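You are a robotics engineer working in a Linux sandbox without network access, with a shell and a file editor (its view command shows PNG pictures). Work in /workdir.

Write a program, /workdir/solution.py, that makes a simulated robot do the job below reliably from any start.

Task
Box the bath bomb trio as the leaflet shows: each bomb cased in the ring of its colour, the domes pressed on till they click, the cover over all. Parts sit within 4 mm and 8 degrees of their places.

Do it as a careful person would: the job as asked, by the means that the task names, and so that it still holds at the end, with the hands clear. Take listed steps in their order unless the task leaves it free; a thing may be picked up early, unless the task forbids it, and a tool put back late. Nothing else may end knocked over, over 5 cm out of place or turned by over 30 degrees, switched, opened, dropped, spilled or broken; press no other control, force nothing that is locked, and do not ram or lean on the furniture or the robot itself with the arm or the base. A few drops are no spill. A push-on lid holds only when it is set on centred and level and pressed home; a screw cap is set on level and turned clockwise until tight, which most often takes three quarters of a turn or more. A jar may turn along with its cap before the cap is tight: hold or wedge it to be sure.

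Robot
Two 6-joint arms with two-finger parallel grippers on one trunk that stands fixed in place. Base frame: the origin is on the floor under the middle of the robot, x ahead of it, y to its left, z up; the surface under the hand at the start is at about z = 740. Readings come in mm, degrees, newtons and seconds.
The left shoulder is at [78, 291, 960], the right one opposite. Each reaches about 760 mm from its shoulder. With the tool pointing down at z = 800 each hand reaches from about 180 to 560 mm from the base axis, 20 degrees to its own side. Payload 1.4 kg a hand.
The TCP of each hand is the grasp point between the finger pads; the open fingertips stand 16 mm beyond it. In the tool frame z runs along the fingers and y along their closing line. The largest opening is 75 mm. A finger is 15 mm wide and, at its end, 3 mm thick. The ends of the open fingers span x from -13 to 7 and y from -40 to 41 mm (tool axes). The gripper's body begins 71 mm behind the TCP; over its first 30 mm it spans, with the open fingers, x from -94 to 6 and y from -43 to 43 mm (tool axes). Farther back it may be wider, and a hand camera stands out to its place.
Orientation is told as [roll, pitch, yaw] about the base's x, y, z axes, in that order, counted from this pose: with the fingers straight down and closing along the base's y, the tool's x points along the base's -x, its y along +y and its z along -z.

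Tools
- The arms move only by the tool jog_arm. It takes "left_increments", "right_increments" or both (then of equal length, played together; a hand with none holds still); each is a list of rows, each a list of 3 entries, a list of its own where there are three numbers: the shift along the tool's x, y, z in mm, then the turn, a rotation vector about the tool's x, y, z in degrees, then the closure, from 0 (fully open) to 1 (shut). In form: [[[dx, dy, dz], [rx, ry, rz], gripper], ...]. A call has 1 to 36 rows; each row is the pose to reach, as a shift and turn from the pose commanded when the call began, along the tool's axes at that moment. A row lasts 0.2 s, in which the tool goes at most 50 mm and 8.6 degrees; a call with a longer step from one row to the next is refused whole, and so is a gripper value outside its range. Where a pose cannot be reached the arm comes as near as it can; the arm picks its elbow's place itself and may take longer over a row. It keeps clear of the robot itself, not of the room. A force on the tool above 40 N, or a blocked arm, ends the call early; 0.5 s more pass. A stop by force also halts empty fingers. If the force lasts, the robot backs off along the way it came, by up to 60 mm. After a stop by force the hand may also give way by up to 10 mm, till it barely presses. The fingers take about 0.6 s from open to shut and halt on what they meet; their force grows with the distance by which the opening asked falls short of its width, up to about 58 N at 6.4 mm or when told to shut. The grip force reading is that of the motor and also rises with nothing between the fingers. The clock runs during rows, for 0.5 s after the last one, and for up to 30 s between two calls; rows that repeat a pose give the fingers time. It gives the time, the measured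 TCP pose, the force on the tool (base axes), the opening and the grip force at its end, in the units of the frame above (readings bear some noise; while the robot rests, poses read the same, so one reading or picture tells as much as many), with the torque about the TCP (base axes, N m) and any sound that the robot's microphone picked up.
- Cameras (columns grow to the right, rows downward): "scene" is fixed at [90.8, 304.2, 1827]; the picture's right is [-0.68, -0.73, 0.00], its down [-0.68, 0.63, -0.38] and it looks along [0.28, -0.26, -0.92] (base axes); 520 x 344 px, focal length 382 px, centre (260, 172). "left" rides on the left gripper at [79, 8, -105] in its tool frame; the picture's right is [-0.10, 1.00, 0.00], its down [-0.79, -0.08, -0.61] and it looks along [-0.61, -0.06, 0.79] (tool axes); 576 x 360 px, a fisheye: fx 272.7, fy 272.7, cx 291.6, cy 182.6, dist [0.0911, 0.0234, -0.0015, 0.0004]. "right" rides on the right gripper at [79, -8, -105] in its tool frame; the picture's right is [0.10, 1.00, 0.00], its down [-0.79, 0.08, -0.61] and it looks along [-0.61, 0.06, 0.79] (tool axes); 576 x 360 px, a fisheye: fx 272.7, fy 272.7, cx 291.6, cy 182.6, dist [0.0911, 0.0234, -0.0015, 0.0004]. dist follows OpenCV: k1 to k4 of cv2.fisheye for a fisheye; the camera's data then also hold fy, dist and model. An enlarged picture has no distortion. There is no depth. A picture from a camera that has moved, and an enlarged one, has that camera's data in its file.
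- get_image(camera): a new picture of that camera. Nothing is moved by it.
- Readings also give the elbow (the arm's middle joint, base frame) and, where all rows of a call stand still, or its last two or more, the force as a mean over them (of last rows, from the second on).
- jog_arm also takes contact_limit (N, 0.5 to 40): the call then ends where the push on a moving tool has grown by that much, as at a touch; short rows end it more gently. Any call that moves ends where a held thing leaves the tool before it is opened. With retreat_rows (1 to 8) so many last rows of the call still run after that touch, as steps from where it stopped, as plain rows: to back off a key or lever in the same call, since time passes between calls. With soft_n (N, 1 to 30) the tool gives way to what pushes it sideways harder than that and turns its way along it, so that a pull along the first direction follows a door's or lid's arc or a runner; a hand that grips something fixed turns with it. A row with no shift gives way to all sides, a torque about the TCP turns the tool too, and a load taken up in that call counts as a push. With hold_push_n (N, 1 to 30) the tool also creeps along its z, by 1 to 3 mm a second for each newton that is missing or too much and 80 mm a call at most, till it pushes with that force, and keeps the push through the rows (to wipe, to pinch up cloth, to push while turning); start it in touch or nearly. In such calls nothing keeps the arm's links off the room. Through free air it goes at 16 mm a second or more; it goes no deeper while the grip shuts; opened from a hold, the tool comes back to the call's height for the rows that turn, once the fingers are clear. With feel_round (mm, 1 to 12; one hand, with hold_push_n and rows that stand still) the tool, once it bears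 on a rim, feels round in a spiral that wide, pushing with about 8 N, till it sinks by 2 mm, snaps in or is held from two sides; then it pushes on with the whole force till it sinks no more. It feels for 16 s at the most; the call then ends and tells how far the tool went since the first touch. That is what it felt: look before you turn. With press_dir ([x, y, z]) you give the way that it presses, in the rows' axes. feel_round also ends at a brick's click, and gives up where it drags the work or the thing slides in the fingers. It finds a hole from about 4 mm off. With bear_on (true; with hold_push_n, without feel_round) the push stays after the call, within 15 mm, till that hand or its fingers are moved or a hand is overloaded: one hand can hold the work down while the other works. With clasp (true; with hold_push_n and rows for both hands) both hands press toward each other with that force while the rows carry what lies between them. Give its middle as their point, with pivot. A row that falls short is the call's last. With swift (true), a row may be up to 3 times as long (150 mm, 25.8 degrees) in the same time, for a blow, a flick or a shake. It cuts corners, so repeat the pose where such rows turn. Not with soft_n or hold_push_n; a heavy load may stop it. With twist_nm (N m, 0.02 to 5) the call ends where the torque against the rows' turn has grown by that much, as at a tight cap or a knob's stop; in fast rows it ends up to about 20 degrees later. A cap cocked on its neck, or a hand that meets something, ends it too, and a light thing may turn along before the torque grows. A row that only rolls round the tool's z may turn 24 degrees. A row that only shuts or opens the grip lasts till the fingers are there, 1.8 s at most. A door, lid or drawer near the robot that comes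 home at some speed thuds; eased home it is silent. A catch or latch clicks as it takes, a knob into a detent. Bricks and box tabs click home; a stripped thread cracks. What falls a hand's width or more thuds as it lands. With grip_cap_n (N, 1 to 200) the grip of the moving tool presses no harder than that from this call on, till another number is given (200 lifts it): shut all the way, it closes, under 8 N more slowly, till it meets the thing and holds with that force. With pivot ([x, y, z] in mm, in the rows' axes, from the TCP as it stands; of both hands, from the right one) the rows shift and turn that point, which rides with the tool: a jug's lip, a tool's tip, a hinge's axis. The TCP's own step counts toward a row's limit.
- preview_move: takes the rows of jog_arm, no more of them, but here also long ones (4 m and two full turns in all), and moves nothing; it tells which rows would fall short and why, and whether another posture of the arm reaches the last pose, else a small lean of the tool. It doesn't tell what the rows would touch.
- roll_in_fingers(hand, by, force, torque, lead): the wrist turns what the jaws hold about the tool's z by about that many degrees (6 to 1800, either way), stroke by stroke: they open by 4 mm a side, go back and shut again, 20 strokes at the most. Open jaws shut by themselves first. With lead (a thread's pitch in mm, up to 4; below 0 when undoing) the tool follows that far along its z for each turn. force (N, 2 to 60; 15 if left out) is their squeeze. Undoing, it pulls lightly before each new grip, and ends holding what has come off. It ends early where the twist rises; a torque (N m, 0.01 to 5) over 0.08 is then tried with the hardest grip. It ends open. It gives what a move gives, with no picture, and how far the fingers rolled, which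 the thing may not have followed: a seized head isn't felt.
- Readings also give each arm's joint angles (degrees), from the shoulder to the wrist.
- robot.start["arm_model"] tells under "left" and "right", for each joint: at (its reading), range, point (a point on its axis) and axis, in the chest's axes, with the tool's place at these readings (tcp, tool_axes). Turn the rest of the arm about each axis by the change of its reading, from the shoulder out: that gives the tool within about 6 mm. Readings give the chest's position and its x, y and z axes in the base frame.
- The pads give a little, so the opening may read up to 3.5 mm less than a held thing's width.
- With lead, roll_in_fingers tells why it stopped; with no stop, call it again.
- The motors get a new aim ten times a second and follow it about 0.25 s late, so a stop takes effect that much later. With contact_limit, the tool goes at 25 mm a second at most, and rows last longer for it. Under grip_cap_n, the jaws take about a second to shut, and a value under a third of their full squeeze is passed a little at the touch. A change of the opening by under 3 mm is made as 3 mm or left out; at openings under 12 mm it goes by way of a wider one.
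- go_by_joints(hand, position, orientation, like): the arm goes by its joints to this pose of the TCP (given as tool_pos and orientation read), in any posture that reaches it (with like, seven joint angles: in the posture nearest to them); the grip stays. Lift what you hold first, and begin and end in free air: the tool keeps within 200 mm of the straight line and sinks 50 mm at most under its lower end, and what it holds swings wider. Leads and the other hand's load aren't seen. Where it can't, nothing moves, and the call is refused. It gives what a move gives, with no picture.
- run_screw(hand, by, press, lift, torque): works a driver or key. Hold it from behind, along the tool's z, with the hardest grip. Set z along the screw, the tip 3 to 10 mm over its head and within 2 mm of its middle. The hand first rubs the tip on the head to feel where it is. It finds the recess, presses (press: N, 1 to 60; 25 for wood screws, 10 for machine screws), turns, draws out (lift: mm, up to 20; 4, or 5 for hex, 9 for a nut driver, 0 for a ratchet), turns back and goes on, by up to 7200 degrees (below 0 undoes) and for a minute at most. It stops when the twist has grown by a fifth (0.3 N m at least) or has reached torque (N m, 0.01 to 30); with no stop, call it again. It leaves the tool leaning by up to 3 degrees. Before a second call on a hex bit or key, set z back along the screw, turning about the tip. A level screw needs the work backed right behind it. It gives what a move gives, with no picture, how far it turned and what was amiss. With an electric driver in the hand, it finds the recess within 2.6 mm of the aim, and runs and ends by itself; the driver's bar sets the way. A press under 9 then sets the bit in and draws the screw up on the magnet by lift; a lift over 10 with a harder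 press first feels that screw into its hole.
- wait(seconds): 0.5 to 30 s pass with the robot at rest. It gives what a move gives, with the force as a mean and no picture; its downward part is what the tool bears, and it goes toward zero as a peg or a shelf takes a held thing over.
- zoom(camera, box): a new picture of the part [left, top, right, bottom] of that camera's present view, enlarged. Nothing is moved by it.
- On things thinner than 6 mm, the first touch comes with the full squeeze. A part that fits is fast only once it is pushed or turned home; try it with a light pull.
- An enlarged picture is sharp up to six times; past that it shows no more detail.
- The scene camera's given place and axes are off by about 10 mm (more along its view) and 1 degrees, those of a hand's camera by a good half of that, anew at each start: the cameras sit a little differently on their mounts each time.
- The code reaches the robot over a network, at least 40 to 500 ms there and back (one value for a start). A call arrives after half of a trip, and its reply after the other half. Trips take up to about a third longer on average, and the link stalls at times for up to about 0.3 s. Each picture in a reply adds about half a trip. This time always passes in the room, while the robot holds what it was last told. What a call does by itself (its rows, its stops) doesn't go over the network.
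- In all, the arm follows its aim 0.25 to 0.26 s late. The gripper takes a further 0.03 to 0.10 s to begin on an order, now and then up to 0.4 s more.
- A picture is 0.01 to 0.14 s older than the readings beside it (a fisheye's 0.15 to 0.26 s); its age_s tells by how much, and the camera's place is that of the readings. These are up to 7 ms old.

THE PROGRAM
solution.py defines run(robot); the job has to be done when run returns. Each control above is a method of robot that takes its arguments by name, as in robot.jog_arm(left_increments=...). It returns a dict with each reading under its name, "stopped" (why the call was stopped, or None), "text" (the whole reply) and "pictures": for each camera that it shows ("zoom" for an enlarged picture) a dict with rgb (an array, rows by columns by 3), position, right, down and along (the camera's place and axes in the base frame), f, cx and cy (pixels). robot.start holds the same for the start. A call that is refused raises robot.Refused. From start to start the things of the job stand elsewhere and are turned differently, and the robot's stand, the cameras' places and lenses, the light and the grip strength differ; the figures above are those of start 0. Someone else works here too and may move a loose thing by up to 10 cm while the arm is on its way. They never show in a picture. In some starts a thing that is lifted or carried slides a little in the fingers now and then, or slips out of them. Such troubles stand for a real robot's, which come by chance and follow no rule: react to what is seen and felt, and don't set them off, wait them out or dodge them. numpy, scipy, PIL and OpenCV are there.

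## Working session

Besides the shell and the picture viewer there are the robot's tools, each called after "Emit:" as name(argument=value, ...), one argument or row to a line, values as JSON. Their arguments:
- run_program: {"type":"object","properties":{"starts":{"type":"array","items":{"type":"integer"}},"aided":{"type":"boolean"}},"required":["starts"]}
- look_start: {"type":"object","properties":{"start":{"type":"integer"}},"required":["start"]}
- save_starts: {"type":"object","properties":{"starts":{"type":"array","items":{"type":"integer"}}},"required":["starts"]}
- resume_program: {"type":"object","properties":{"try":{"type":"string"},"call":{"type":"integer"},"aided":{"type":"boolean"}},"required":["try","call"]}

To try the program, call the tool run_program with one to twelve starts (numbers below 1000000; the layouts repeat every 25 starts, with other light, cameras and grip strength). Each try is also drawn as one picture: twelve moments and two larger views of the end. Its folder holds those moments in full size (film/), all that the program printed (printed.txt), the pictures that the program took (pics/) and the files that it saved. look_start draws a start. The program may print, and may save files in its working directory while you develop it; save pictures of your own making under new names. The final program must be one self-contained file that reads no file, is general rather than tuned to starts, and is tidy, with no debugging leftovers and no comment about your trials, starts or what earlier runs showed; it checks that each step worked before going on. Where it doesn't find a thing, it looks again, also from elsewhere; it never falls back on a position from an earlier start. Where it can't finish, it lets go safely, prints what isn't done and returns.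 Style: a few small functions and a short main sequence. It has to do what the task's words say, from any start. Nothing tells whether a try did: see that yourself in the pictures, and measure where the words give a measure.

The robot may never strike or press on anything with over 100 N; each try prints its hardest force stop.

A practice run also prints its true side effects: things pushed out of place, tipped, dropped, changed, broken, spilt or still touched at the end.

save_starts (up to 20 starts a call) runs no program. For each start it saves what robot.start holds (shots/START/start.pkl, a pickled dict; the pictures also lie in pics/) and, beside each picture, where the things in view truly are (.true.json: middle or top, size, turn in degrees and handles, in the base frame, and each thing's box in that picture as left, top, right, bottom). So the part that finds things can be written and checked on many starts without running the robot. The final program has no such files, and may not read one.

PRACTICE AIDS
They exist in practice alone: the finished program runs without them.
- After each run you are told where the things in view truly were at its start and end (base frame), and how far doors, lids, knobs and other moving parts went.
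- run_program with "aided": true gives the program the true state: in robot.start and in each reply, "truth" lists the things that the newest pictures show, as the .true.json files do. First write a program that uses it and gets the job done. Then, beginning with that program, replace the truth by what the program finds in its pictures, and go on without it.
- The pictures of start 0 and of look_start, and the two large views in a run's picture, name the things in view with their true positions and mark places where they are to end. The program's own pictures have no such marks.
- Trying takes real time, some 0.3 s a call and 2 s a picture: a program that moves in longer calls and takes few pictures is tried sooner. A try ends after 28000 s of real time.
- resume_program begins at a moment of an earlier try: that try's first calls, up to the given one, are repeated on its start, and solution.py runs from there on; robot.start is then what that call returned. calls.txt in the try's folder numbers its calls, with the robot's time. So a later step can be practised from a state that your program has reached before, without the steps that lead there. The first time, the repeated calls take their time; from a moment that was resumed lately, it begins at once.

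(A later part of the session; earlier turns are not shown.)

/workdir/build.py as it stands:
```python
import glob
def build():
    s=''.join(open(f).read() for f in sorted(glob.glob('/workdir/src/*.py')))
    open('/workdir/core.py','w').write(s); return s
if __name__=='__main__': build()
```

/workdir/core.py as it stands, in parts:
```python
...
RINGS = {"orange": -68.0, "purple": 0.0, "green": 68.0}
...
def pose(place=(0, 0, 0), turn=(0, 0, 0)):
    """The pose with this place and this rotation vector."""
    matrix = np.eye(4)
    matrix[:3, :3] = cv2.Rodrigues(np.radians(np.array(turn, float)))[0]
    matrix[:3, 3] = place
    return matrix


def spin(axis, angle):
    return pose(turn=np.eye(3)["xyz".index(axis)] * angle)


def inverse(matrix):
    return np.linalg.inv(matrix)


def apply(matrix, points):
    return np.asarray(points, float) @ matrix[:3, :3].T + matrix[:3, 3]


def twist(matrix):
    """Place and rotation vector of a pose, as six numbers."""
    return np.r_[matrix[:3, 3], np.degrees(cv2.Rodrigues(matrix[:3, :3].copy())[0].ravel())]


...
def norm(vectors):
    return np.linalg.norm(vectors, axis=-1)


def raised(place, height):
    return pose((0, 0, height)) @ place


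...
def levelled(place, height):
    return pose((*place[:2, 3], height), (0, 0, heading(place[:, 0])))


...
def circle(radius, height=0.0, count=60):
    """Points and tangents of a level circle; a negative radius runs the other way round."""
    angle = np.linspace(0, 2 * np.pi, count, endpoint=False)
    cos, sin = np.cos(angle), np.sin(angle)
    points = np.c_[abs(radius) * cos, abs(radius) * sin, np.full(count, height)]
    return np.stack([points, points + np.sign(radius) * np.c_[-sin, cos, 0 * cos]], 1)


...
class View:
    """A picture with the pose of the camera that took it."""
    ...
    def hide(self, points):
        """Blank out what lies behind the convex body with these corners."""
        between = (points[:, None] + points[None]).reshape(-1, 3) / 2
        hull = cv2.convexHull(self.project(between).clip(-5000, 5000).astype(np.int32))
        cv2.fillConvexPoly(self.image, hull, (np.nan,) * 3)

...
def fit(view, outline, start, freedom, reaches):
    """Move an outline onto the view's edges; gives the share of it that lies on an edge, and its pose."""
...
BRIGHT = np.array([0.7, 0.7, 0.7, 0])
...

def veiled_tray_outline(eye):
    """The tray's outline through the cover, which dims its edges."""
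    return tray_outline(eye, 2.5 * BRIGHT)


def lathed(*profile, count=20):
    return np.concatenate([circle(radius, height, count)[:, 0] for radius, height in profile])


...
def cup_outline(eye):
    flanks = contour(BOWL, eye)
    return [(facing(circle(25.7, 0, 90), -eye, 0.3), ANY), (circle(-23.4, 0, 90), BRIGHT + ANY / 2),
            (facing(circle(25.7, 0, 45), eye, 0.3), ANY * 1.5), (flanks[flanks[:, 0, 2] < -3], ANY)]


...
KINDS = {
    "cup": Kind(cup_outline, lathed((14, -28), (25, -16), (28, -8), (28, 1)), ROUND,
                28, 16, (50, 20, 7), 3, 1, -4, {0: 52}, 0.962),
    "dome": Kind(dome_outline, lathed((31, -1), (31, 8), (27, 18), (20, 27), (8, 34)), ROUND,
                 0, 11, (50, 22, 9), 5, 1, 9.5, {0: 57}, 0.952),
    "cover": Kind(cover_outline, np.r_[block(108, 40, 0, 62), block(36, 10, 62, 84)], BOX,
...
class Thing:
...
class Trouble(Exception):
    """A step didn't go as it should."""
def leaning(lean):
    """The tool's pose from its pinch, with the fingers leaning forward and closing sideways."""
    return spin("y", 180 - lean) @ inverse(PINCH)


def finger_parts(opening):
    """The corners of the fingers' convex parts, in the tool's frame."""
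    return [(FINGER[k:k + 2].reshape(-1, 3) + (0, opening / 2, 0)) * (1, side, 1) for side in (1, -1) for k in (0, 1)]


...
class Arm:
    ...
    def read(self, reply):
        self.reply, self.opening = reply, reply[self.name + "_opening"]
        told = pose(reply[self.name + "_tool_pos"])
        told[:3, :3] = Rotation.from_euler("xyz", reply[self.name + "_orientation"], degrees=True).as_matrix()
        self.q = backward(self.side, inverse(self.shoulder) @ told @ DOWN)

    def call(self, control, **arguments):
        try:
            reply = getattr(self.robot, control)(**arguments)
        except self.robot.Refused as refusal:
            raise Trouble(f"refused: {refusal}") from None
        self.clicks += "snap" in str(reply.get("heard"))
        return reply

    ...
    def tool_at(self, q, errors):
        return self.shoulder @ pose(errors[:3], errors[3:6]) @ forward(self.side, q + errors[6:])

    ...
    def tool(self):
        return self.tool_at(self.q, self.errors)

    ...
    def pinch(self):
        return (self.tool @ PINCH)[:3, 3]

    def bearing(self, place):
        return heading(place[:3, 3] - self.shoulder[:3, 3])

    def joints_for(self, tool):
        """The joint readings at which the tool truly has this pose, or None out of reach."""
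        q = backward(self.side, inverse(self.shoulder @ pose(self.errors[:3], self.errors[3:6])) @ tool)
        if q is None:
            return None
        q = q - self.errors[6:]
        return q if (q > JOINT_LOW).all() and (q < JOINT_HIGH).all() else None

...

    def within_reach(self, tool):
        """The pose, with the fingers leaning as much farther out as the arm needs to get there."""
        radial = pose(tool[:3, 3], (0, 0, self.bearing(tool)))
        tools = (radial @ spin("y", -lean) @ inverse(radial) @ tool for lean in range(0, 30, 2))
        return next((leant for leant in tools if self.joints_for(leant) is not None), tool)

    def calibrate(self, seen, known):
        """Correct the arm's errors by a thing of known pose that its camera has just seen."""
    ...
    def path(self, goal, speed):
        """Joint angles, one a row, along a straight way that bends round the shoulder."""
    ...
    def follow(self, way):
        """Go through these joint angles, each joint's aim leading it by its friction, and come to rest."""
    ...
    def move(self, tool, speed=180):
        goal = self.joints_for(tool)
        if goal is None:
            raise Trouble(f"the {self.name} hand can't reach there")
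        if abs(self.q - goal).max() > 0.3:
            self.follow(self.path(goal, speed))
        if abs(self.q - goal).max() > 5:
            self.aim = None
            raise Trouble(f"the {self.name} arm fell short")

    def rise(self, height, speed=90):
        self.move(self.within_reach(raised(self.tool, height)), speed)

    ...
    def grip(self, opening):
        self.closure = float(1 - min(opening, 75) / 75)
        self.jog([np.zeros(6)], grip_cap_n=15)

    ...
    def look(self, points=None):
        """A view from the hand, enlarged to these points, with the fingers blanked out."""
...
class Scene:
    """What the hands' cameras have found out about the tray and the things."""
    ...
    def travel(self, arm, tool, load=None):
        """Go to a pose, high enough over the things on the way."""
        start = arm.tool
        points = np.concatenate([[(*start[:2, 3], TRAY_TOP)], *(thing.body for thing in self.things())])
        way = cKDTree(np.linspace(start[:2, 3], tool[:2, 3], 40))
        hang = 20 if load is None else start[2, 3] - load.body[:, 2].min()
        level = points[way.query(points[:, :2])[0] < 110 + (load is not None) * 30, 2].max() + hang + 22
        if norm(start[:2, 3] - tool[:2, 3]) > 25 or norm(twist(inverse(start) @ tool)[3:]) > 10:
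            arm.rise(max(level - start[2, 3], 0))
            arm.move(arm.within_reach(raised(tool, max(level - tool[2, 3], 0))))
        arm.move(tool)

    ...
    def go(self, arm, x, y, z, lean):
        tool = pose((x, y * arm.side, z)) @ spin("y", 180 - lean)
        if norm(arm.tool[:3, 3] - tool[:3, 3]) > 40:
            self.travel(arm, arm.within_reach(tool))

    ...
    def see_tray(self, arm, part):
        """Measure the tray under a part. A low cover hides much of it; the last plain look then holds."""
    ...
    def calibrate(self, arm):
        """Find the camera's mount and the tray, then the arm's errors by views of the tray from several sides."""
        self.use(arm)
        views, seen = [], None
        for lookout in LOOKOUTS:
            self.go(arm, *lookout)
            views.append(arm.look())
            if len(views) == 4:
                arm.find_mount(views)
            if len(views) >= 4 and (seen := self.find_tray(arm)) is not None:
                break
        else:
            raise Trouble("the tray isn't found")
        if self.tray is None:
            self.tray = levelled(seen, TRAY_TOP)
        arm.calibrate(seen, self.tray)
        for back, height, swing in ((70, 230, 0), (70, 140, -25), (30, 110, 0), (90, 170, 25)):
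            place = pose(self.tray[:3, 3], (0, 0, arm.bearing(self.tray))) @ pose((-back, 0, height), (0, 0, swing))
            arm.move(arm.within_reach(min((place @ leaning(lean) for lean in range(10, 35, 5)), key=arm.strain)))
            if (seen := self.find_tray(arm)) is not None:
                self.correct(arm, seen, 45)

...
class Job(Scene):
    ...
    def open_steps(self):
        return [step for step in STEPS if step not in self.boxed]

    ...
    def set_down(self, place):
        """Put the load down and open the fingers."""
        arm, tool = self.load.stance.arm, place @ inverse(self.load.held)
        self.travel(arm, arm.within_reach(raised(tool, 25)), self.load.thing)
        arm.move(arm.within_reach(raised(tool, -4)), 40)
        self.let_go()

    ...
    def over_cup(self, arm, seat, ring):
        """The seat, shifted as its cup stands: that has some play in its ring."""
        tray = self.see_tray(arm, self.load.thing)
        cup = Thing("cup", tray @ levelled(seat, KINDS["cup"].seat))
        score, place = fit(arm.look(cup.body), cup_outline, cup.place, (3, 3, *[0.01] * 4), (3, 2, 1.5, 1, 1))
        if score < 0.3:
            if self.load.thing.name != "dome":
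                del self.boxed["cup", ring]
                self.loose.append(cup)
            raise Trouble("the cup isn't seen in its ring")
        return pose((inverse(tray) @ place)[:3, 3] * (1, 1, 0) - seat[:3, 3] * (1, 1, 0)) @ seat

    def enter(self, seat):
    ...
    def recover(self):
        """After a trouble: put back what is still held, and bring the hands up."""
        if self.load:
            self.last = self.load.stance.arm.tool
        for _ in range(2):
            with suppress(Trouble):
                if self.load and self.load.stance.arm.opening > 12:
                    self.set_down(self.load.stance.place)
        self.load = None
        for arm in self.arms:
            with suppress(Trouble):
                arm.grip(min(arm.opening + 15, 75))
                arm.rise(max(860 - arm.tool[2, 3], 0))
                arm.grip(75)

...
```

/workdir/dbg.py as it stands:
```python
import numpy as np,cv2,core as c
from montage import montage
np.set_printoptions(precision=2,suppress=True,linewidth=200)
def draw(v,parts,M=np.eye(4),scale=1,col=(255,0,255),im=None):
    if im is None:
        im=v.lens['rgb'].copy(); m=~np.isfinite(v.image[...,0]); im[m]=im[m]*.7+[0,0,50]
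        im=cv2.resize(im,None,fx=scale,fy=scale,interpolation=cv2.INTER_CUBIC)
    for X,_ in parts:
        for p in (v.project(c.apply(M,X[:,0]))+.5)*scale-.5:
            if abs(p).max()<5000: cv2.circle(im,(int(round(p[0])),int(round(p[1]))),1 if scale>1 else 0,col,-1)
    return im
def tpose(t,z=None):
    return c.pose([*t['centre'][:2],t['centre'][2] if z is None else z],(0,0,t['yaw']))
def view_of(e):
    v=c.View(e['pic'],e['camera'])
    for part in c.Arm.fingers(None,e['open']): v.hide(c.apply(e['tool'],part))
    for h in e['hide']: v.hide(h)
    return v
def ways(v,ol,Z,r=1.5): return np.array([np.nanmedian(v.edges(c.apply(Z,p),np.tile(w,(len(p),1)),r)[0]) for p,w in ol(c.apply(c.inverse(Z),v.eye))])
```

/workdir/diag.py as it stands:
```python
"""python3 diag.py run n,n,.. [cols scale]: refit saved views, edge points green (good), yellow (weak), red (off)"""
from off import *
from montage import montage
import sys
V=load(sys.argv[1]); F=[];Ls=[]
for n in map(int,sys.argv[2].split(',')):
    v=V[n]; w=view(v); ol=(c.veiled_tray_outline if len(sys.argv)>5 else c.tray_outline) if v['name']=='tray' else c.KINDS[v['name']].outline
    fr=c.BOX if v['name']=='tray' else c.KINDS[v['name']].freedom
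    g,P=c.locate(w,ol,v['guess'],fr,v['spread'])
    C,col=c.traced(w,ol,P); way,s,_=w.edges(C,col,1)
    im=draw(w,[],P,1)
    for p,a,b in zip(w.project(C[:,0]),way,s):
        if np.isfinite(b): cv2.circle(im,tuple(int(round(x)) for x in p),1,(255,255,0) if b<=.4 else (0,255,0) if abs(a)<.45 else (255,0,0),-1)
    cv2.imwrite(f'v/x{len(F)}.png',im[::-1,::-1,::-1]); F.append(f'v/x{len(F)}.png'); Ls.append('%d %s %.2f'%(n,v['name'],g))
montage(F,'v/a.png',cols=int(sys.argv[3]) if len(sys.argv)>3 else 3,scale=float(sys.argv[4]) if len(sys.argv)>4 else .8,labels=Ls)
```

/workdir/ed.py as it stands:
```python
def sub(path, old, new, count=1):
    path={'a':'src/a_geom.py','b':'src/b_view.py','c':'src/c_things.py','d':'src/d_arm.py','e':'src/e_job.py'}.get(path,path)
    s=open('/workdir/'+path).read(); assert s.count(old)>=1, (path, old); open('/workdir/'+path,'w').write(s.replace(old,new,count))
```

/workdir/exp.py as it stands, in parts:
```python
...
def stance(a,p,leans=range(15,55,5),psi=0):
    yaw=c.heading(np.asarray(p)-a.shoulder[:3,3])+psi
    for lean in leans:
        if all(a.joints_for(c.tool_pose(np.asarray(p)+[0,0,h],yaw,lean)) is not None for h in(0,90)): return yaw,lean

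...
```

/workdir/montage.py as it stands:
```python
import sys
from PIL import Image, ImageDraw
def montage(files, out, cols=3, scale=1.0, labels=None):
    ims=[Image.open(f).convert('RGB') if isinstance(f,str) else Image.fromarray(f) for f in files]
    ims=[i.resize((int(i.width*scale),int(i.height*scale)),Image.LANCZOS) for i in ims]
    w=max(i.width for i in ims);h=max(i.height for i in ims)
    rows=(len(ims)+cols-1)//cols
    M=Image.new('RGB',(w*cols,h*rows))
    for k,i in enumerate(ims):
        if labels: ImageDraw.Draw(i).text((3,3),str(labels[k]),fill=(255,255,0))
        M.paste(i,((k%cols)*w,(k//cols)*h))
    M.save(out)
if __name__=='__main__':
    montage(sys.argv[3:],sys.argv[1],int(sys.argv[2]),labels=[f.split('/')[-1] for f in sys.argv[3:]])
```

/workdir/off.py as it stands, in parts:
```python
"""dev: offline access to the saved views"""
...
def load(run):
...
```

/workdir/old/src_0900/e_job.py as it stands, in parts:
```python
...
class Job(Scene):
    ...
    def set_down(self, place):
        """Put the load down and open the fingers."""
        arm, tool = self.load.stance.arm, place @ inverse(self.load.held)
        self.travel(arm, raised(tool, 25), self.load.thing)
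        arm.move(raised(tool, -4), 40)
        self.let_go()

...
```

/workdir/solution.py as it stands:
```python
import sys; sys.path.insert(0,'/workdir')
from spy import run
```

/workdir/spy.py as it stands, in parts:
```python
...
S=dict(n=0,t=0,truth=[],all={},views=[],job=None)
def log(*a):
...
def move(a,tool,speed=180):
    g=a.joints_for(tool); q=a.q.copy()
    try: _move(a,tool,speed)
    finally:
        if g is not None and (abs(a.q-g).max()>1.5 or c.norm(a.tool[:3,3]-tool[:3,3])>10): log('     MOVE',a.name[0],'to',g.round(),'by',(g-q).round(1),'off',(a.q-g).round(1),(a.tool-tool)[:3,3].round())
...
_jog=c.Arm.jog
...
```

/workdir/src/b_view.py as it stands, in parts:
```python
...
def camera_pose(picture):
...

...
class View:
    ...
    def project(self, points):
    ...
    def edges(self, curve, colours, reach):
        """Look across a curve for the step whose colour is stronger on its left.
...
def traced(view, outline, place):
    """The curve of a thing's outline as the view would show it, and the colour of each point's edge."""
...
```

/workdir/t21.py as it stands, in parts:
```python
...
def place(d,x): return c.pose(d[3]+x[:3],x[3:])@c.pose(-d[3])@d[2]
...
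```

```bash
cd /workdir && python3 - <<'EOF'
import pickle,numpy as np
V=pickle.load(open('runs/032_start27/views.pkl','rb'))
for v in V:
    if v['n'] in (196,197,198,200,202,204,206,208,212,216):
        print(v['n'],v['name'],round(v['g'],2),v['open'],[(t['name'][5:8],t['centre'],t['tilt']) for t in v['truth'] if np.hypot(t['centre'][0]-542,t['centre'][1]-63)<15])
EOF
python3 diag.py 032_start27 200,202,204,206,208,216 3 0.75; grep -B22 -A8 "ENTER dome False" runs/032_start27/log.txt | head -34 | grep -v read_tray| cut -c1-130
```

```text
196 dome 0.86 72.5 [('cup', [542.0, 64.0, 766.0], 0), (' ba', [542.0, 64.0, 778.0], 9)]
197 dome 0.87 72.5 [('cup', [542.0, 64.0, 766.0], 0), (' ba', [542.0, 64.0, 778.0], 9)]
198 dome 0.8 54.6 [('cup', [542.0, 64.0, 766.0], 0), (' ba', [542.0, 64.0, 778.0], 9)]
200 dome 0.87 54.6 [('cup', [542.0, 64.0, 766.0], 0), (' ba', [542.0, 64.0, 778.0], 9), ('dom', [545.0, 63.0, 839.0], 2)]
202 dome 0.92 56.9 [('cup', [542.0, 64.0, 766.0], 0), (' ba', [542.0, 64.0, 778.0], 9), ('dom', [539.0, 63.0, 814.0], 0)]
204 dome 0.67 56.9 [('cup', [542.0, 64.0, 766.0], 0), (' ba', [542.0, 64.0, 778.0], 9), ('dom', [539.0, 61.0, 802.0], 0)]
206 dome 0.56 56.9 [('cup', [542.0, 64.0, 766.0], 0), (' ba', [542.0, 64.0, 778.0], 9), ('dom', [541.0, 62.0, 798.0], 1)]
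208 dome 0.54 56.9 [('cup', [542.0, 64.0, 766.0], 1), (' ba', [542.0, 64.0, 779.0], 9), ('dom', [541.0, 62.0, 796.0], 1)]
212 dome 0.54 56.9 [('cup', [543.0, 64.0, 766.0], 0), (' ba', [542.0, 64.0, 778.0], 9), ('dom', [541.0, 62.0, 796.0], 1)]
216 dome 0.63 56.9 [('cup', [543.0, 64.0, 766.0], 0), (' ba', [542.0, 64.0, 778.0], 8), ('dom', [543.0, 63.0, 801.0], 1)]
 698      settle [-0.7  0.4  1.5] -0.2 step [ 0.19 -0.27  0.11  0.  ] got [ 0.15 -0.36  0.16  0.06] e0.0
 698    178 meas_dome 0.83 (543.8 6.5 784.9|-0.6 -0.1) d(0.3 -0.0 -0.3) op57.5 T(543, -3, 801) t1 rel(2.1 -1.9)
 702      settle [ 1.3 -0.4  0.1] -0.2 step [ 0.    0.29 -0.14  0.  ] got [-0.06  0.48 -0.3   0.06] e0.2
 703      settle [-1.3 -0.3  0. ] -0.1 step [ 0.   -0.29 -0.07  0.  ] got [-0.08 -0.52  0.07  0.01] e0.1
 705      settle [ 0.5 -0.5  0.1] -0.2 step [ 0.    0.1  -0.17  0.  ] got [ 0.05  0.13 -0.08  0.02] e-0.2
 707      settle [ 0.6 -0.9  0.3] -0.2 step [ 0.    0.11 -0.28  0.  ] got [-0.01  0.32 -0.28 -0.05] e0.0
 709      settle [-1.   0.2  0. ] -0.1 step [ 0.   -0.23  0.08  0.  ] got [ 0.06 -0.02  0.08  0.09] e-0.2
 709    180 meas_dome 0.89 (542.1 6.4 785.7|0.2 -0.4) d(-0.3 0.1 0.3) op57.5 T(540, -3, 801) t1 rel(2.0 1.1)
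 712      settle [-0.9  1.1  0.5] -0.0 step [ 0.   -0.19  0.36  0.  ] got [ 0.03 -0.63  0.42  0.  ] e-0.0
 714      settle [1.9 0.3 0.9] -0.0 step [0.   0.43 0.07 0.  ] got [-0.1   0.19 -0.02  0.01] e0.3
 714    182 meas_dome 0.83 (543.3 6.6 785.2|-0.4 -0.2) d(0.3 -0.1 -0.3) op57.5 T(542, -3, 801) t1 rel(2.0 -0.9)
 718      settle [0.8 0.1 0.5] -0.1 step [0.   0.17 0.04 0.  ] got [ 0.03  0.06 -0.01 -0.02] e-0.1
 719      settle [ 1.1 -0.   0.8] -0.1 step [ 0.    0.25 -0.02  0.  ] got [-0.03 -0.06  0.01  0.02] e0.1
 721      settle [1.  0.1 0.7] -0.1 step [0.   0.22 0.03 0.  ] got [-0.09  0.85  0.08  0.07] e0.1
 723      settle [-3.1 -0.1  0.1] -0.3 step [ 0.   -0.69 -0.02  0.  ] got [ 0.03 -0.44 -0.02 -0.  ] e-0.0
 725      settle [-1.  -0.1  0.4] -0.2 step [ 0.   -0.24 -0.03  0.  ] got [ 0.12 -0.56 -0.04 -0.1 ] e-0.3
 727      settle [ 2.9 -0.   1.6] -0.1 step [ 0.11  0.57 -0.03  0.  ] got [0.56 0.94 0.06 0.07] e-0.1
 727   over [-0.3 -1.1  1.  -0.3]
 733   sunk [-0.3 -0.5 -1.5 -0.2] False
 733   ENTER dome False
 733    184 meas_dome 0.75 (541.2 4.6 778.4|0.6 0.1) d(-0.1 0.1 0.2) op57.5 T(540, -4, 795) t0 rel(1.0 1.0)
 737      settle [ 0.1  0.2 -4.1] -0.2 step [-0.48  0.36  0.08  0.  ] got [-0.18  0.19 -0.01  0.08] e-0.1
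 738      settle [ 0.6 -0.2 -1.4] -0.3 step [-0.18  0.26 -0.05  0.  ] got [-0.29 -0.11 -0.09 -0.09] e0.3
 738    186 meas_dome 0.82 (541.7 4.7 782.3|0.4 0.2) d(0.0 -0.1 -0.1) op57.5 T(540, -4, 798) t0 rel(1.0 1.0)
 738   over [ 1.3  0.8  2.6 -0.1]
 744   sunk [ 0.8  0.2 -2.8 -0.2] True
--
 818      settle [ 1.8 -0.2  0.9] 0.2 step [ 0.    0.44 -0.03  0.  ] got [-0.01  0.11  0.05 -0.02] e-0.0
 819      settle [ 1.4 -0.2  0.8] 0.2 step [ 0.    0.35 -0.04  0.  ] got [ 0.02  0.57 -0.04 -0.01] e-0.0
```

View /workdir/v/a.png

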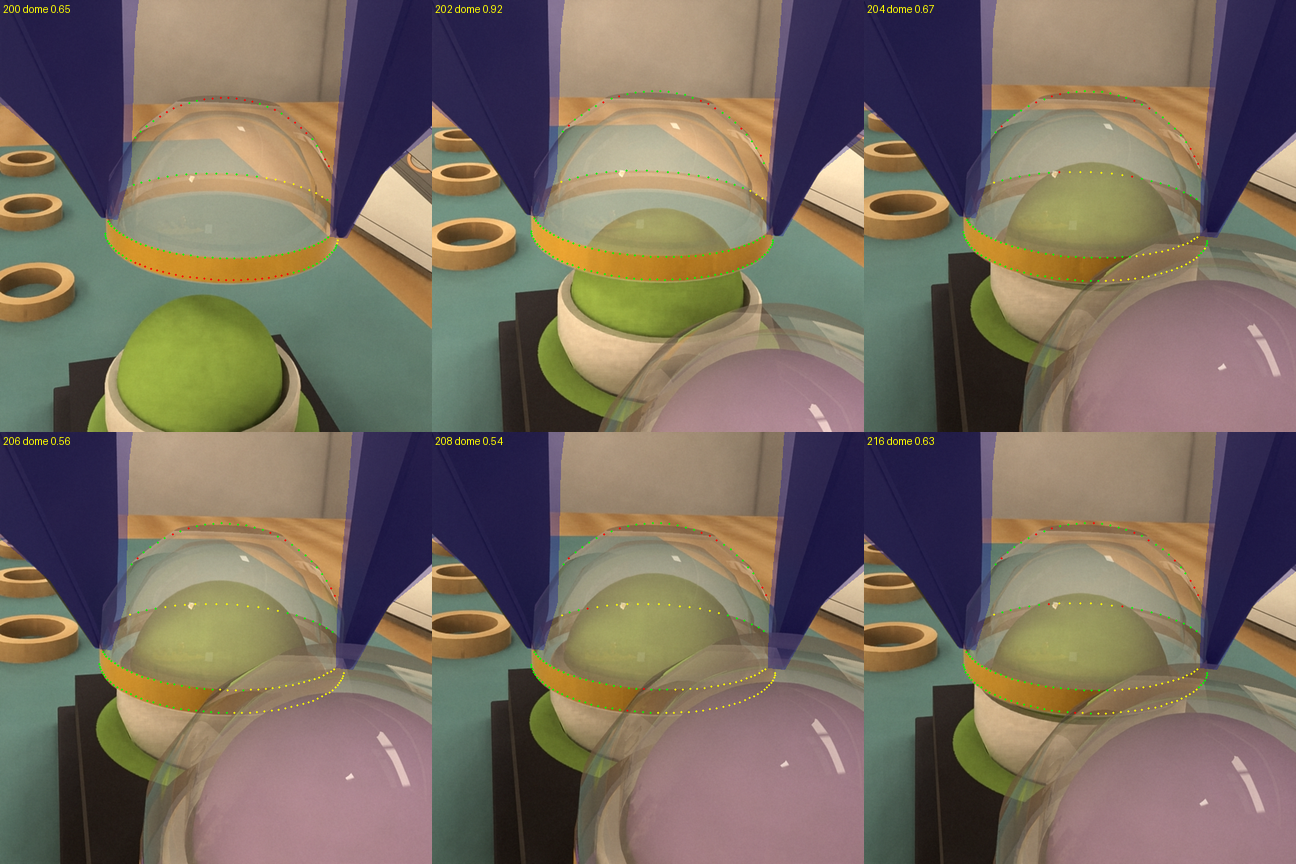

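```bash
cd /workdir && cat > t43.py <<'EOF'
import pickle,glob,re,sys,numpy as np,core as c
from dbg import tpose
for d in sorted(x for r in sys.argv[1:] for x in glob.glob(f'runs/{r}_*')):
    V={v['n']:v for v in pickle.load(open(d+'/views.pkl','rb'))}; n=None; o=[]; name=''; k=0
    for l in open(d+'/log.txt'):
        w=l[5:].split()
        if w and w[0].isdigit(): n=int(w[0])
        if w and w[0]=='BOX': name=w[1]
        if 'cup at' in l and name=='dome':
            e=np.array(re.findall(r'-?\d+\.?\d*',l.split('at')[1]),float); T=V[n]['truth']
            Y=[t for t in T if 'tray' in t['name']]
            if not Y: continue
            L=[c.apply(c.inverse(tpose(Y[0],764)),t['centre'])[:2] for t in T if 'cup' in t['name']]
            t=min(L,key=lambda p:c.norm(p-e)); ring=np.array([round(e[0]/68)*68,0])
            o.append('est(%.1f %.1f)true(%.1f %.1f)'%(*(e-ring),*(t-ring)))
        if 'ENTER dome' in l: o.append('ok |' if 'True' in l else 'X')
    print(d[5:],' '.join(o))
EOF
python3 t43.py 031 032
```

```text
031_start36 est(-0.4 0.5)true(-1.0 1.2) ok | est(-0.8 0.4)true(-0.8 1.2) ok | est(-0.9 0.2)true(0.2 -0.0) ok |
031_start37 est(0.4 1.1)true(0.0 1.0) ok | est(0.6 0.3)true(1.0 0.0) ok | est(-0.4 0.9)true(0.0 1.0) ok |
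031_start38 est(-0.1 -0.1)true(0.3 -0.1) ok | est(0.4 0.8)true(1.4 0.3) ok | est(0.8 0.6)true(1.1 0.5) ok |
031_start43 est(0.3 -0.6)true(0.6 0.2) ok | est(-0.2 -0.2)true(-0.0 0.0) ok | est(1.0 -1.1)true(1.9 -1.5) ok |
031_start45 est(-1.2 -0.1)true(-1.0 0.0) ok | est(-0.5 -0.8)true(0.0 -1.0) ok |
031_start49 est(-0.7 0.9)true(-0.1 0.4) ok | est(-1.2 0.1)true(-1.1 0.9) ok | est(-0.7 0.2)true(0.1 0.6) ok |
032_start27 est(-0.3 0.3)true(-0.1 0.6) ok | est(-0.1 0.9)true(-0.0 1.0) X ok | est(-2.0 2.2)true(1.0 1.4) X X X est(0.5 0.6)true(1.0 0.4) ok |
032_start30 est(0.6 -0.6)true(0.0 0.0) ok | est(1.1 -0.9)true(1.0 -1.0) ok | est(0.2 -0.6)true(0.0 -1.0) ok |
032_start32 est(0.0 1.3)true(0.0 1.2) ok | est(0.8 1.1)true(3.0 0.9) ok | est(0.0 -0.8)true(-0.0 -1.2) ok |
032_start35 est(-1.1 0.3)true(-0.7 0.1) ok | est(-0.8 -0.1)true(0.0 -0.0) ok | est(-0.5 0.3)true(-0.6 0.6) ok |
032_start45 est(-0.3 0.1)true(0.0 0.0) ok | est(-0.6 -0.8)true(-1.0 -1.0) ok | est(-0.5 0.7)true(-1.0 0.0) ok |
032_start47 est(-0.4 -0.5)true(-1.0 -1.0) ok | est(1.2 0.1)true(1.0 0.0) ok | est(0.0 -1.2)true(0.0 -1.0) ok |
032_start49 est(-1.1 0.4)true(-1.1 0.4) ok | est(-0.2 1.4)true(-1.1 0.9) ok | est(-1.2 0.3)true(-0.9 0.5) ok |
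```

```bash
cd /workdir && cat > t44.py <<'EOF'
"""collect the over_cup looks"""
import pickle,glob,re,sys,json,numpy as np,core as c,cv2
from dbg import tpose
from PIL import Image
out=[]
for d in sorted(x for r in sys.argv[1:] for x in glob.glob(f'runs/{r}_*')):
    V={v['n']:v for v in pickle.load(open(d+'/views.pkl','rb'))}; n=None; name=''; boxed=[]; ring=None
    Z=sorted(glob.glob(d+'/pics/*_zoom.json')); J=[json.load(open(z)) for z in Z]
    for l in open(d+'/log.txt'):
        w=l[5:].split()
        if w and w[0].isdigit(): n=int(w[0])
        if w and w[0]=='BOX':
            step=(w[1]+' bomb',w[3]) if w[2]=='bomb' else (w[1],w[2]); boxed=c.STEPS[:c.STEPS.index(step)]
        if 'cup at' in l:
            v=V[n]; k=[i for i,j in enumerate(J) if np.allclose(j['position'],v['pic']['position']) and np.allclose(j['along'],v['pic']['along'],atol=1e-4) and abs(j['f']-v['pic']['f'])<.1][-1]
            p=J[k+1]; p['rgb']=np.array(Image.open(Z[k+1][:-4]+'png').convert('RGB'))
            cam=v['camera']@c.inverse(c.camera_pose(v['pic']))@c.camera_pose(p)
            Y=[t for t in v['truth'] if 'tray' in t['name']]
            if not Y: continue
            L=[c.apply(c.inverse(tpose(Y[0],764)),t['centre'])[:2] for t in v['truth'] if 'cup' in t['name']]
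            t=min(L,key=lambda q:abs(q[0]-c.RINGS[step[1]]))
            out.append(dict(d=d,n=n,pic=p,camera=v['camera'],tray=v['P'],tool=v['tool'],open=v['open'],step=step,boxed=boxed,true=t,log=l.split('at')[1].strip(),same=c.twist(c.inverse(c.camera_pose(v['pic']))@c.camera_pose(p))))
pickle.dump(out,open('cups.pkl','wb')); print(len(out),out[0]['same'].round(2),out[0]['pic'].keys())
EOF
python3 t44.py 028 029 031 032; sed -n 1,30p diag.py
```

```text
128 [-0.   -0.   -0.   -0.01  0.    0.  ] dict_keys(['position', 'right', 'down', 'along', 'f', 'cx', 'cy', 'age_s', 'rgb'])
"""python3 diag.py run n,n,.. [cols scale]: refit saved views, edge points green (good), yellow (weak), red (off)"""
from off import *
from montage import montage
import sys
V=load(sys.argv[1]); F=[];Ls=[]
for n in map(int,sys.argv[2].split(',')):
    v=V[n]; w=view(v); ol=(c.veiled_tray_outline if len(sys.argv)>5 else c.tray_outline) if v['name']=='tray' else c.KINDS[v['name']].outline
    fr=c.BOX if v['name']=='tray' else c.KINDS[v['name']].freedom
    g,P=c.locate(w,ol,v['guess'],fr,v['spread'])
    C,col=c.traced(w,ol,P); way,s,_=w.edges(C,col,1)
    im=draw(w,[],P,1)
    for p,a,b in zip(w.project(C[:,0]),way,s):
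        if np.isfinite(b): cv2.circle(im,tuple(int(round(x)) for x in p),1,(255,255,0) if b<=.4 else (0,255,0) if abs(a)<.45 else (255,0,0),-1)
    cv2.imwrite(f'v/x{len(F)}.png',im[::-1,::-1,::-1]); F.append(f'v/x{len(F)}.png'); Ls.append('%d %s %.2f'%(n,v['name'],g))
montage(F,'v/a.png',cols=int(sys.argv[3]) if len(sys.argv)>3 else 3,scale=float(sys.argv[4]) if len(sys.argv)>4 else .8,labels=Ls)
```

```bash
cd /workdir && cat > t45.py <<'EOF'
import pickle,numpy as np,core as c,sys,cv2
from core import *
C=pickle.load(open('cups.pkl','rb'))
def est(v,mode):
    w=View(v['pic'],v['camera']); tray=v['tray']; name,ring=v['step']
    for part in finger_parts(v['open']): w.hide(apply(v['tool'],part))
    cup=Thing('cup',tray@pose((RINGS[ring],0,16)))
    if mode>=1:
        for n,r in v['boxed']:
            if r!=ring: w.hide(Thing(n,tray@pose((RINGS[r],0,KINDS[n].seat))).body) if mode!=3 or norm(w.eye-apply(tray,(RINGS[r],0,16)))<norm(w.eye-cup.place[:3,3]) else 0
    if mode>=2 and name=='dome': w.hide(apply(tray@pose((RINGS[ring],0,14)),lathed((22.5,2),(20,11),(14,18),(6,22))))
    ol=lambda eye:[(q[q[:,0,2]>-16],k) for q,k in cup_outline(eye)] if mode else cup_outline(eye)
    s,P=fit(w,ol,cup.place,(3,3,*[.01]*4) if mode<4 else (1,1,*[.01]*4),(3,2,1.5,1,1) if mode<4 else (2.5,2,1.5,1,1))
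    return s,(inverse(tray)@P)[:2,3],w,ol,P
if __name__=='__main__':
  for mode in range(5):
    for kind in ('bomb','dome'):
        R=[(est(v,mode)[:2],v) for v in C if kind in v['step'][0]]
        E=np.array([norm(r[1]-v['true']) for r,v in R]); S=np.array([r[0] for r,v in R])
        print(mode,kind,len(E),'err',np.sort(E)[[len(E)//2,-4,-3,-2,-1]].round(1),'score',np.sort(S)[[0,1,2,len(S)//2]].round(2),[(R[i][1]['d'][5:],R[i][1]['n']) for i in np.argsort(E)[-2:]])
EOF
python3 t45.py
```

```text
0 bomb 63 err [0.6 1.6 2.1 3.  3.5] score [0.05 0.07 0.12 0.63] [('032_start47', 141), ('032_start27', 124)]
0 dome 65 err [0.6 2.1 2.8 2.9 3. ] score [0.06 0.07 0.11 0.65] [('032_start32', 169), ('032_start27', 199)]
1 bomb 63 err [0.6 1.6 2.2 3.5 4. ] score [0.09 0.1  0.12 0.65] [('032_start27', 124), ('032_start47', 141)]
1 dome 65 err [0.6 2.8 2.8 3.2 3.4] score [0.07 0.09 0.12 0.67] [('032_start27', 199), ('032_start47', 157)]
2 bomb 63 err [0.6 1.6 2.2 3.5 4. ] score [0.09 0.1  0.12 0.65] [('032_start27', 124), ('032_start47', 141)]
2 dome 65 err [0.6 3.2 3.5 3.7 4.2] score [0.11 0.14 0.14 0.92] [('032_start30', 187), ('032_start32', 169)]
3 bomb 63 err [0.6 1.6 2.1 3.5 4.2] score [0.08 0.1  0.12 0.64] [('032_start27', 124), ('032_start47', 141)]
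3 dome 65 err [0.6 3.2 3.5 3.7 4.2] score [0.11 0.14 0.14 0.92] [('032_start30', 187), ('032_start32', 169)]
4 bomb 63 err [0.6 1.5 1.6 2.  2.9] score [0.06 0.07 0.11 0.65] [('028_start22', 119), ('032_start27', 124)]
4 dome 65 err [0.6 2.4 2.4 3.2 4. ] score [0.11 0.11 0.13 0.92] [('032_start27', 199), ('032_start32', 169)]
```

```bash
cd /workdir && cat > t46.py <<'EOF'
from t45 import *
from dbg import draw
from montage import montage
F=[];Ls=[]
R=[(v,est(v,0)) for v in C]
good=[(v,r) for v,r in R if norm(r[1]-np.array(v['log'].strip('[]').split(),float))<.5]
print(len(good),len(R))
pickle.dump([v for v,r in good],open('cups.pkl','wb'))
good.sort(key=lambda x:-norm(x[1][1]-x[0]['true']))
for v,_ in good[:6]:
    s,e,w,ol,P=est(v,int(sys.argv[1]))
    Cv,col=traced(w,ol,P); way,st,_=w.edges(Cv,col,1); im=draw(w,[],P,1)
    for p,a,b in zip(w.project(Cv[:,0]),way,st):
        if np.isfinite(b): cv2.circle(im,tuple(int(round(x)) for x in p),1,(255,255,0) if b<=.4 else (0,255,0) if abs(a)<.45 else (255,0,0),-1)
    cv2.imwrite(f'v/x{len(F)}.png',im[::-1,::-1,::-1]); F.append(f'v/x{len(F)}.png'); Ls.append('%s %d s%.2f err %s'%(v['d'][5:],v['n'],s,(e-v['true']).round(1)))
montage(F,'v/a.png',cols=3,scale=.75,labels=Ls)
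EOF
python3 t46.py 0; python3 t45.py
```

```text
119 128
0 bomb 59 err [0.6 1.2 1.3 1.4 1.6] score [0.52 0.56 0.56 0.64] [('031_start49', 165), ('028_start5', 121)]
0 dome 60 err [0.6 1.3 1.3 2.1 3. ] score [0.47 0.54 0.56 0.66] [('028_start12', 142), ('032_start27', 199)]
1 bomb 59 err [0.6 1.3 1.3 1.4 1.6] score [0.57 0.58 0.59 0.66] [('031_start49', 165), ('028_start5', 121)]
1 dome 60 err [0.6 1.3 1.4 2.1 3.2] score [0.48 0.59 0.59 0.68] [('028_start12', 142), ('032_start27', 199)]
2 bomb 59 err [0.6 1.3 1.3 1.4 1.6] score [0.57 0.58 0.59 0.66] [('031_start49', 165), ('028_start5', 121)]
2 dome 60 err [0.6 1.3 1.4 2.1 3.2] score [0.84 0.85 0.85 0.93] [('028_start12', 142), ('032_start27', 199)]
3 bomb 59 err [0.6 1.3 1.3 1.4 1.6] score [0.56 0.57 0.58 0.65] [('031_start49', 165), ('028_start5', 121)]
3 dome 60 err [0.6 1.3 1.4 2.1 3.2] score [0.84 0.85 0.85 0.93] [('028_start12', 142), ('032_start27', 199)]
4 bomb 59 err [0.6 1.3 1.3 1.4 1.6] score [0.57 0.58 0.59 0.66] [('031_start49', 165), ('028_start5', 121)]
4 dome 60 err [0.6 1.3 1.4 2.1 3.2] score [0.84 0.85 0.85 0.93] [('028_start12', 142), ('032_start27', 199)]
```

View /workdir/v/a.png

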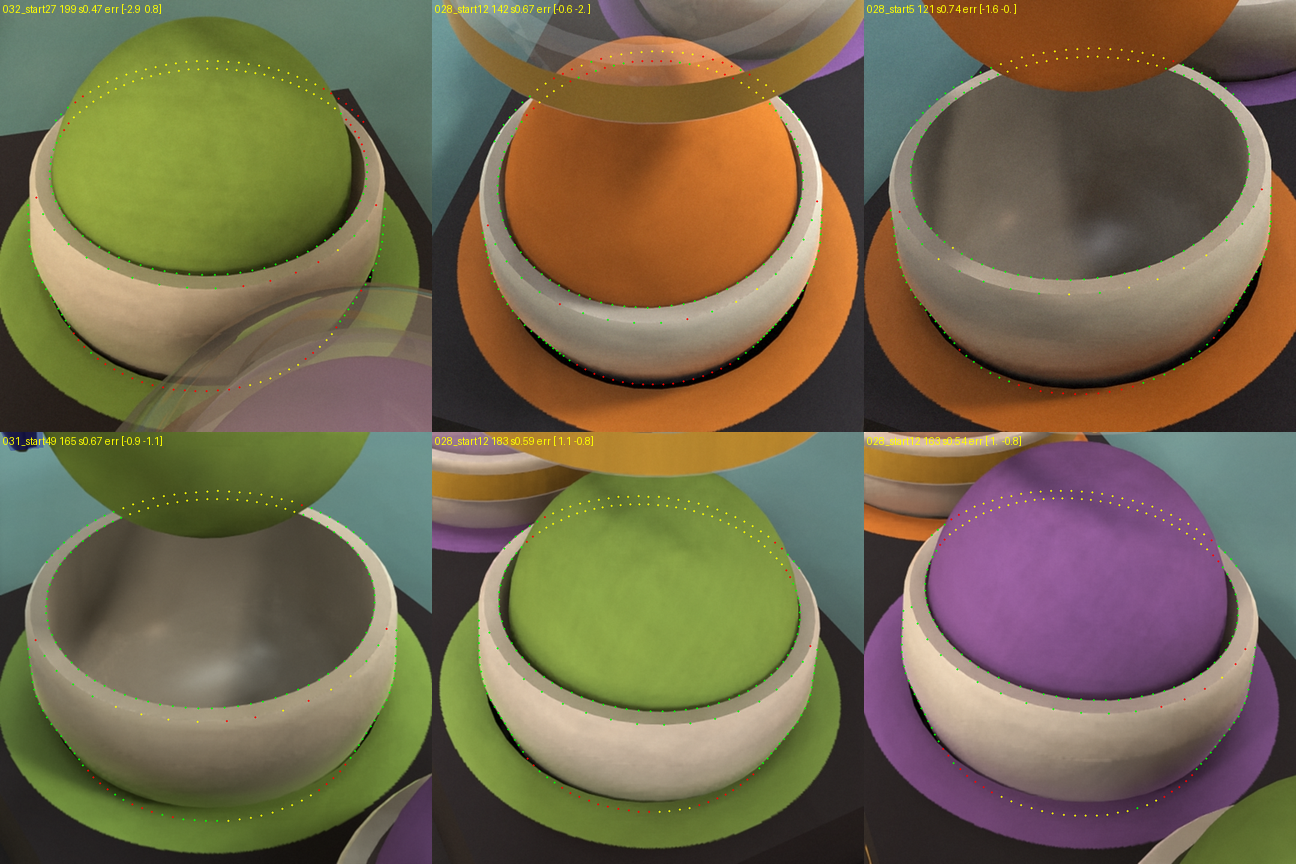

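```bash
cd /workdir && cat > t47.py <<'EOF'
from t45 import *
def est2(v,fz):
    w=View(v['pic'],v['camera']); tray=v['tray']; name,ring=v['step']
    for part in finger_parts(v['open']): w.hide(apply(v['tool'],part))
    at=tray@pose((RINGS[ring],0,0))
    s0,R=fit(w,lambda eye:[(circle(32.15,0,120),BRIGHT)],at,(3,3,fz,.01,.01,.01),(3,2,1.5,1,1))
    s,P=fit(w,cup_outline,R@pose((0,0,16)),(3,3,*[.01]*4),(3,2,1.5,1,1))
    return s0,(inverse(R)@P)[:2,3]+(RINGS[ring],0),(inverse(at)@R)[:3,3]
for fz in (.01,3):
    R=[est2(v,fz) for v in C]; E=np.array([norm(r[1]-v['true']) for r,v in zip(R,C)]); E0=np.array([norm(est(v,0)[1]-v['true']) for v in C])
    print(fz,np.sort(E)[[len(E)//2,-4,-3,-2,-1]].round(1),np.sqrt((E**2).mean()).round(2),np.sqrt((E0**2).mean()).round(2),[(C[i]['d'][5:],C[i]['n'],R[i][2].round(1)) for i in np.argsort(E0)[-2:]])
    print(np.sort([norm(r[1]-(RINGS[v['step'][1]],0)) for r,v in zip(R,C)])[-8:].round(1))
EOF
python3 t47.py
```

```text
0.01 [0.5 1.2 1.2 1.4 1.4] 0.67 0.78 [('028_start12', 142, array([-1. , -1.4, -0. ])), ('032_start27', 199, array([-2. ,  1.7,  0. ]))]
[1.6 1.6 1.6 1.6 1.7 1.8 1.8 1.8]
3 [0.6 1.2 1.2 1.2 1.4] 0.66 0.78 [('028_start12', 142, array([-0.6, -1.2, -1. ])), ('032_start27', 199, array([-0.9,  1.2, -1.7]))]
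[1.6 1.6 1.6 1.6 1.7 1.8 1.8 1.8]
```

```bash
cd /workdir && cat > e1.py <<'EOF'
from ed import sub
sub('e','''        tray = self.see_tray(arm, self.load.thing)
        cup = Thing("cup", tray @ levelled(seat, KINDS["cup"].seat))
        score, place = fit(arm.look(cup.body), cup_outline, cup.place, (3, 3, *[0.01] * 4), (3, 2, 1.5, 1, 1))
        if score < 0.3:
            if self.load.thing.name != "dome":
                del self.boxed["cup", ring]
                self.loose.append(cup)
            raise Trouble("the cup isn't seen in its ring")
        return pose((inverse(tray) @ place)[:3, 3] * (1, 1, 0) - seat[:3, 3] * (1, 1, 0)) @ seat
''','''        middle, height = self.see_tray(arm, self.load.thing) @ pose((RINGS[ring], 0, 0)), KINDS["cup"].seat
        view, reaches = arm.look(apply(middle, lathed((33, 0), (28, height)))), (3, 2, 1.5, 1, 1)
        middle = fit(view, ring_outline, middle, (3, 3, 3, *[0.01] * 3), reaches)[1]
        score, cup = fit(view, cup_outline, raised(middle, height), (3, 3, *[0.01] * 4), reaches)
        if score < 0.3:
            if self.load.thing.name != "dome":
                del self.boxed["cup", ring]
                self.loose.append(Thing("cup", cup))
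            raise Trouble("the cup isn't seen in its ring")
        return pose((inverse(middle) @ cup)[:3, 3] * (1, 1, 0)) @ seat
''')
sub('c','''def veiled_tray_outline''','''def ring_outline(_):
    return [(circle(32.15, count=120), BRIGHT)]


def veiled_tray_outline''')
sub('d','''        return next((leant for leant in tools if self.joints_for(leant) is not None), tool)
''','''        for leant in tools:
            if (q := self.joints_for(leant)) is not None and q[2] > 30:
                return q
        raise Trouble(f"the {self.name} hand can't reach there")
''')
sub('d','''    def within_reach(self, tool):
        """The pose, with the fingers leaning as much farther out as the arm needs to get there."""
        radial = pose(tool[:3, 3], (0, 0, self.bearing(tool)))
        tools = (radial @ spin("y", -lean) @ inverse(radial) @ tool for lean in range(0, 30, 2))
        for leant in tools:
            if (q := self.joints_for(leant)) is not None and q[2] > 30:
''','''    def within_reach(self, tool):
        """The joint readings for a pose, with the fingers leaning as much farther out as it takes to get there."""
        radial = pose(tool[:3, 3], (0, 0, self.bearing(tool)))
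        for lean in range(30):
            q = self.joints_for(radial @ spin("y", -lean) @ inverse(radial) @ tool)
            if q is not None and q[2] > 30:
''')
sub('d','''        goal = self.joints_for(tool)
        if goal is None:
            raise Trouble(f"the {self.name} hand can't reach there")
        if abs(self.q - goal).max() > 0.3:
            self.follow(self.path(goal, speed))
        if abs(self.q - goal).max() > 5:
            self.aim = None
''','''        goal = self.within_reach(tool)
        if abs(self.q - goal).max() > 0.3:
            self.follow(self.path(goal, speed))
        if abs(self.q - goal).max() > 2:
            self.aim = None
        if abs(self.q - goal).max() > 5:
''')
sub('d','''        self.move(self.within_reach(raised(self.tool, height)), speed)''','''        self.move(raised(self.tool, height), speed)''')
sub('e','''            arm.move(arm.within_reach(raised(tool, max(level - tool[2, 3], 0))))
        arm.move(tool)''','''            arm.move(raised(tool, max(level - tool[2, 3], 0)), 180 if load is None else 120)
        arm.move(tool)''')
sub('e','''self.travel(arm, arm.within_reach(tool))''','''self.travel(arm, tool)''')
sub('e','''arm.move(arm.within_reach(min((place @ leaning(lean) for lean in range(10, 35, 5)), key=arm.strain)))''','''arm.move(min((place @ leaning(lean) for lean in range(10, 35, 5)), key=arm.strain))''')
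sub('e','''        self.travel(arm, arm.within_reach(raised(tool, 25)), self.load.thing)
        arm.move(arm.within_reach(raised(tool, -4)), 40)''','''        self.travel(arm, raised(tool, 25), self.load.thing)
        arm.move(raised(tool, -4), 40)''')
sub('e','''        if self.load:
            self.last = self.load.stance.arm.tool
        for _ in range(2):
            with suppress(Trouble):
                if self.load and self.load.stance.arm.opening > 12:
                    self.set_down(self.load.stance.place)
        self.load = None
''','''        for _ in range(2):
            with suppress(Trouble):
                if self.load:
                    arm, self.last = self.load.stance.arm, self.load.stance.arm.tool
                    arm.grip(0)
                    if arm.opening > 12:
                        self.set_down(self.load.stance.place)
        self.load = None
''')
sub('spy.py',"g=a.joints_for(tool); q=a.q.copy()","g=a.within_reach(tool); q=a.q.copy()\n    if a.joints_for(tool) is None or abs(a.joints_for(tool)-g).max()>.01: log('     LEANT',a.name[0],np.round(c.norm(c.twist(c.inverse(tool)@a.tool_at(g,a.errors))[3:])),sys._getframe(1).f_code.co_name)")
EOF
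python3 e1.py && python3 build.py && grep -n "within_reach" core.py
```

```text
594:    def within_reach(self, tool):
675:        goal = self.within_reach(tool)
```

```bash
cd /workdir && cat > dropper.py <<'EOF'
"""dev: as spy, but lets things fall in mid carry, to practise the recovery"""
import spy,sys,numpy as np
from spy import c,log,S
c.TRIES=5
rng=np.random.default_rng(); done=set()
_travel=c.Scene.travel; _jog=c.Arm.jog
def travel(j,arm,tool,load=None):
    step=j.open_steps()[0] if load else None
    if load and step not in done and sys._getframe(1).f_code.co_name=='put':
        done.add(step); S['drop']=True
    try: _travel(j,arm,tool,load)
    finally: S['drop']=False
def jog(a,steps,**k):
    if S.get('drop') and len(steps)>12 and np.linalg.norm(steps[-1][:2])>40:
        S['drop']=False; n=int(rng.uniform(.25,.85)*len(steps))
        rows=[[s[:3].tolist(),s[3:].tolist(),a.closure if i<n else 0.0] for i,s in enumerate(steps[:n+2])]
        a.read(a.call('jog_arm',**{a.name+'_increments':rows})); a.aim=None
        t=a.call('get_image',camera='scene')['truth']; 
        log(' DROP at',a.pinch.round(),[(x['name'].split()[-1],x['centre'],x['tilt']) for x in t if np.hypot(*(np.array(x['centre'][:2])-a.pinch[:2]))<130 and 'board' not in x['name']])
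        raise c.Trouble('the held thing left the tool')
    _jog(a,steps,**k)
c.Scene.travel=travel; c.Arm.jog=jog
run=spy.run
EOF
printf "import sys; sys.path.insert(0,'/workdir')\nfrom dropper import run\n" > solution.py
```

```text
(no output)
```

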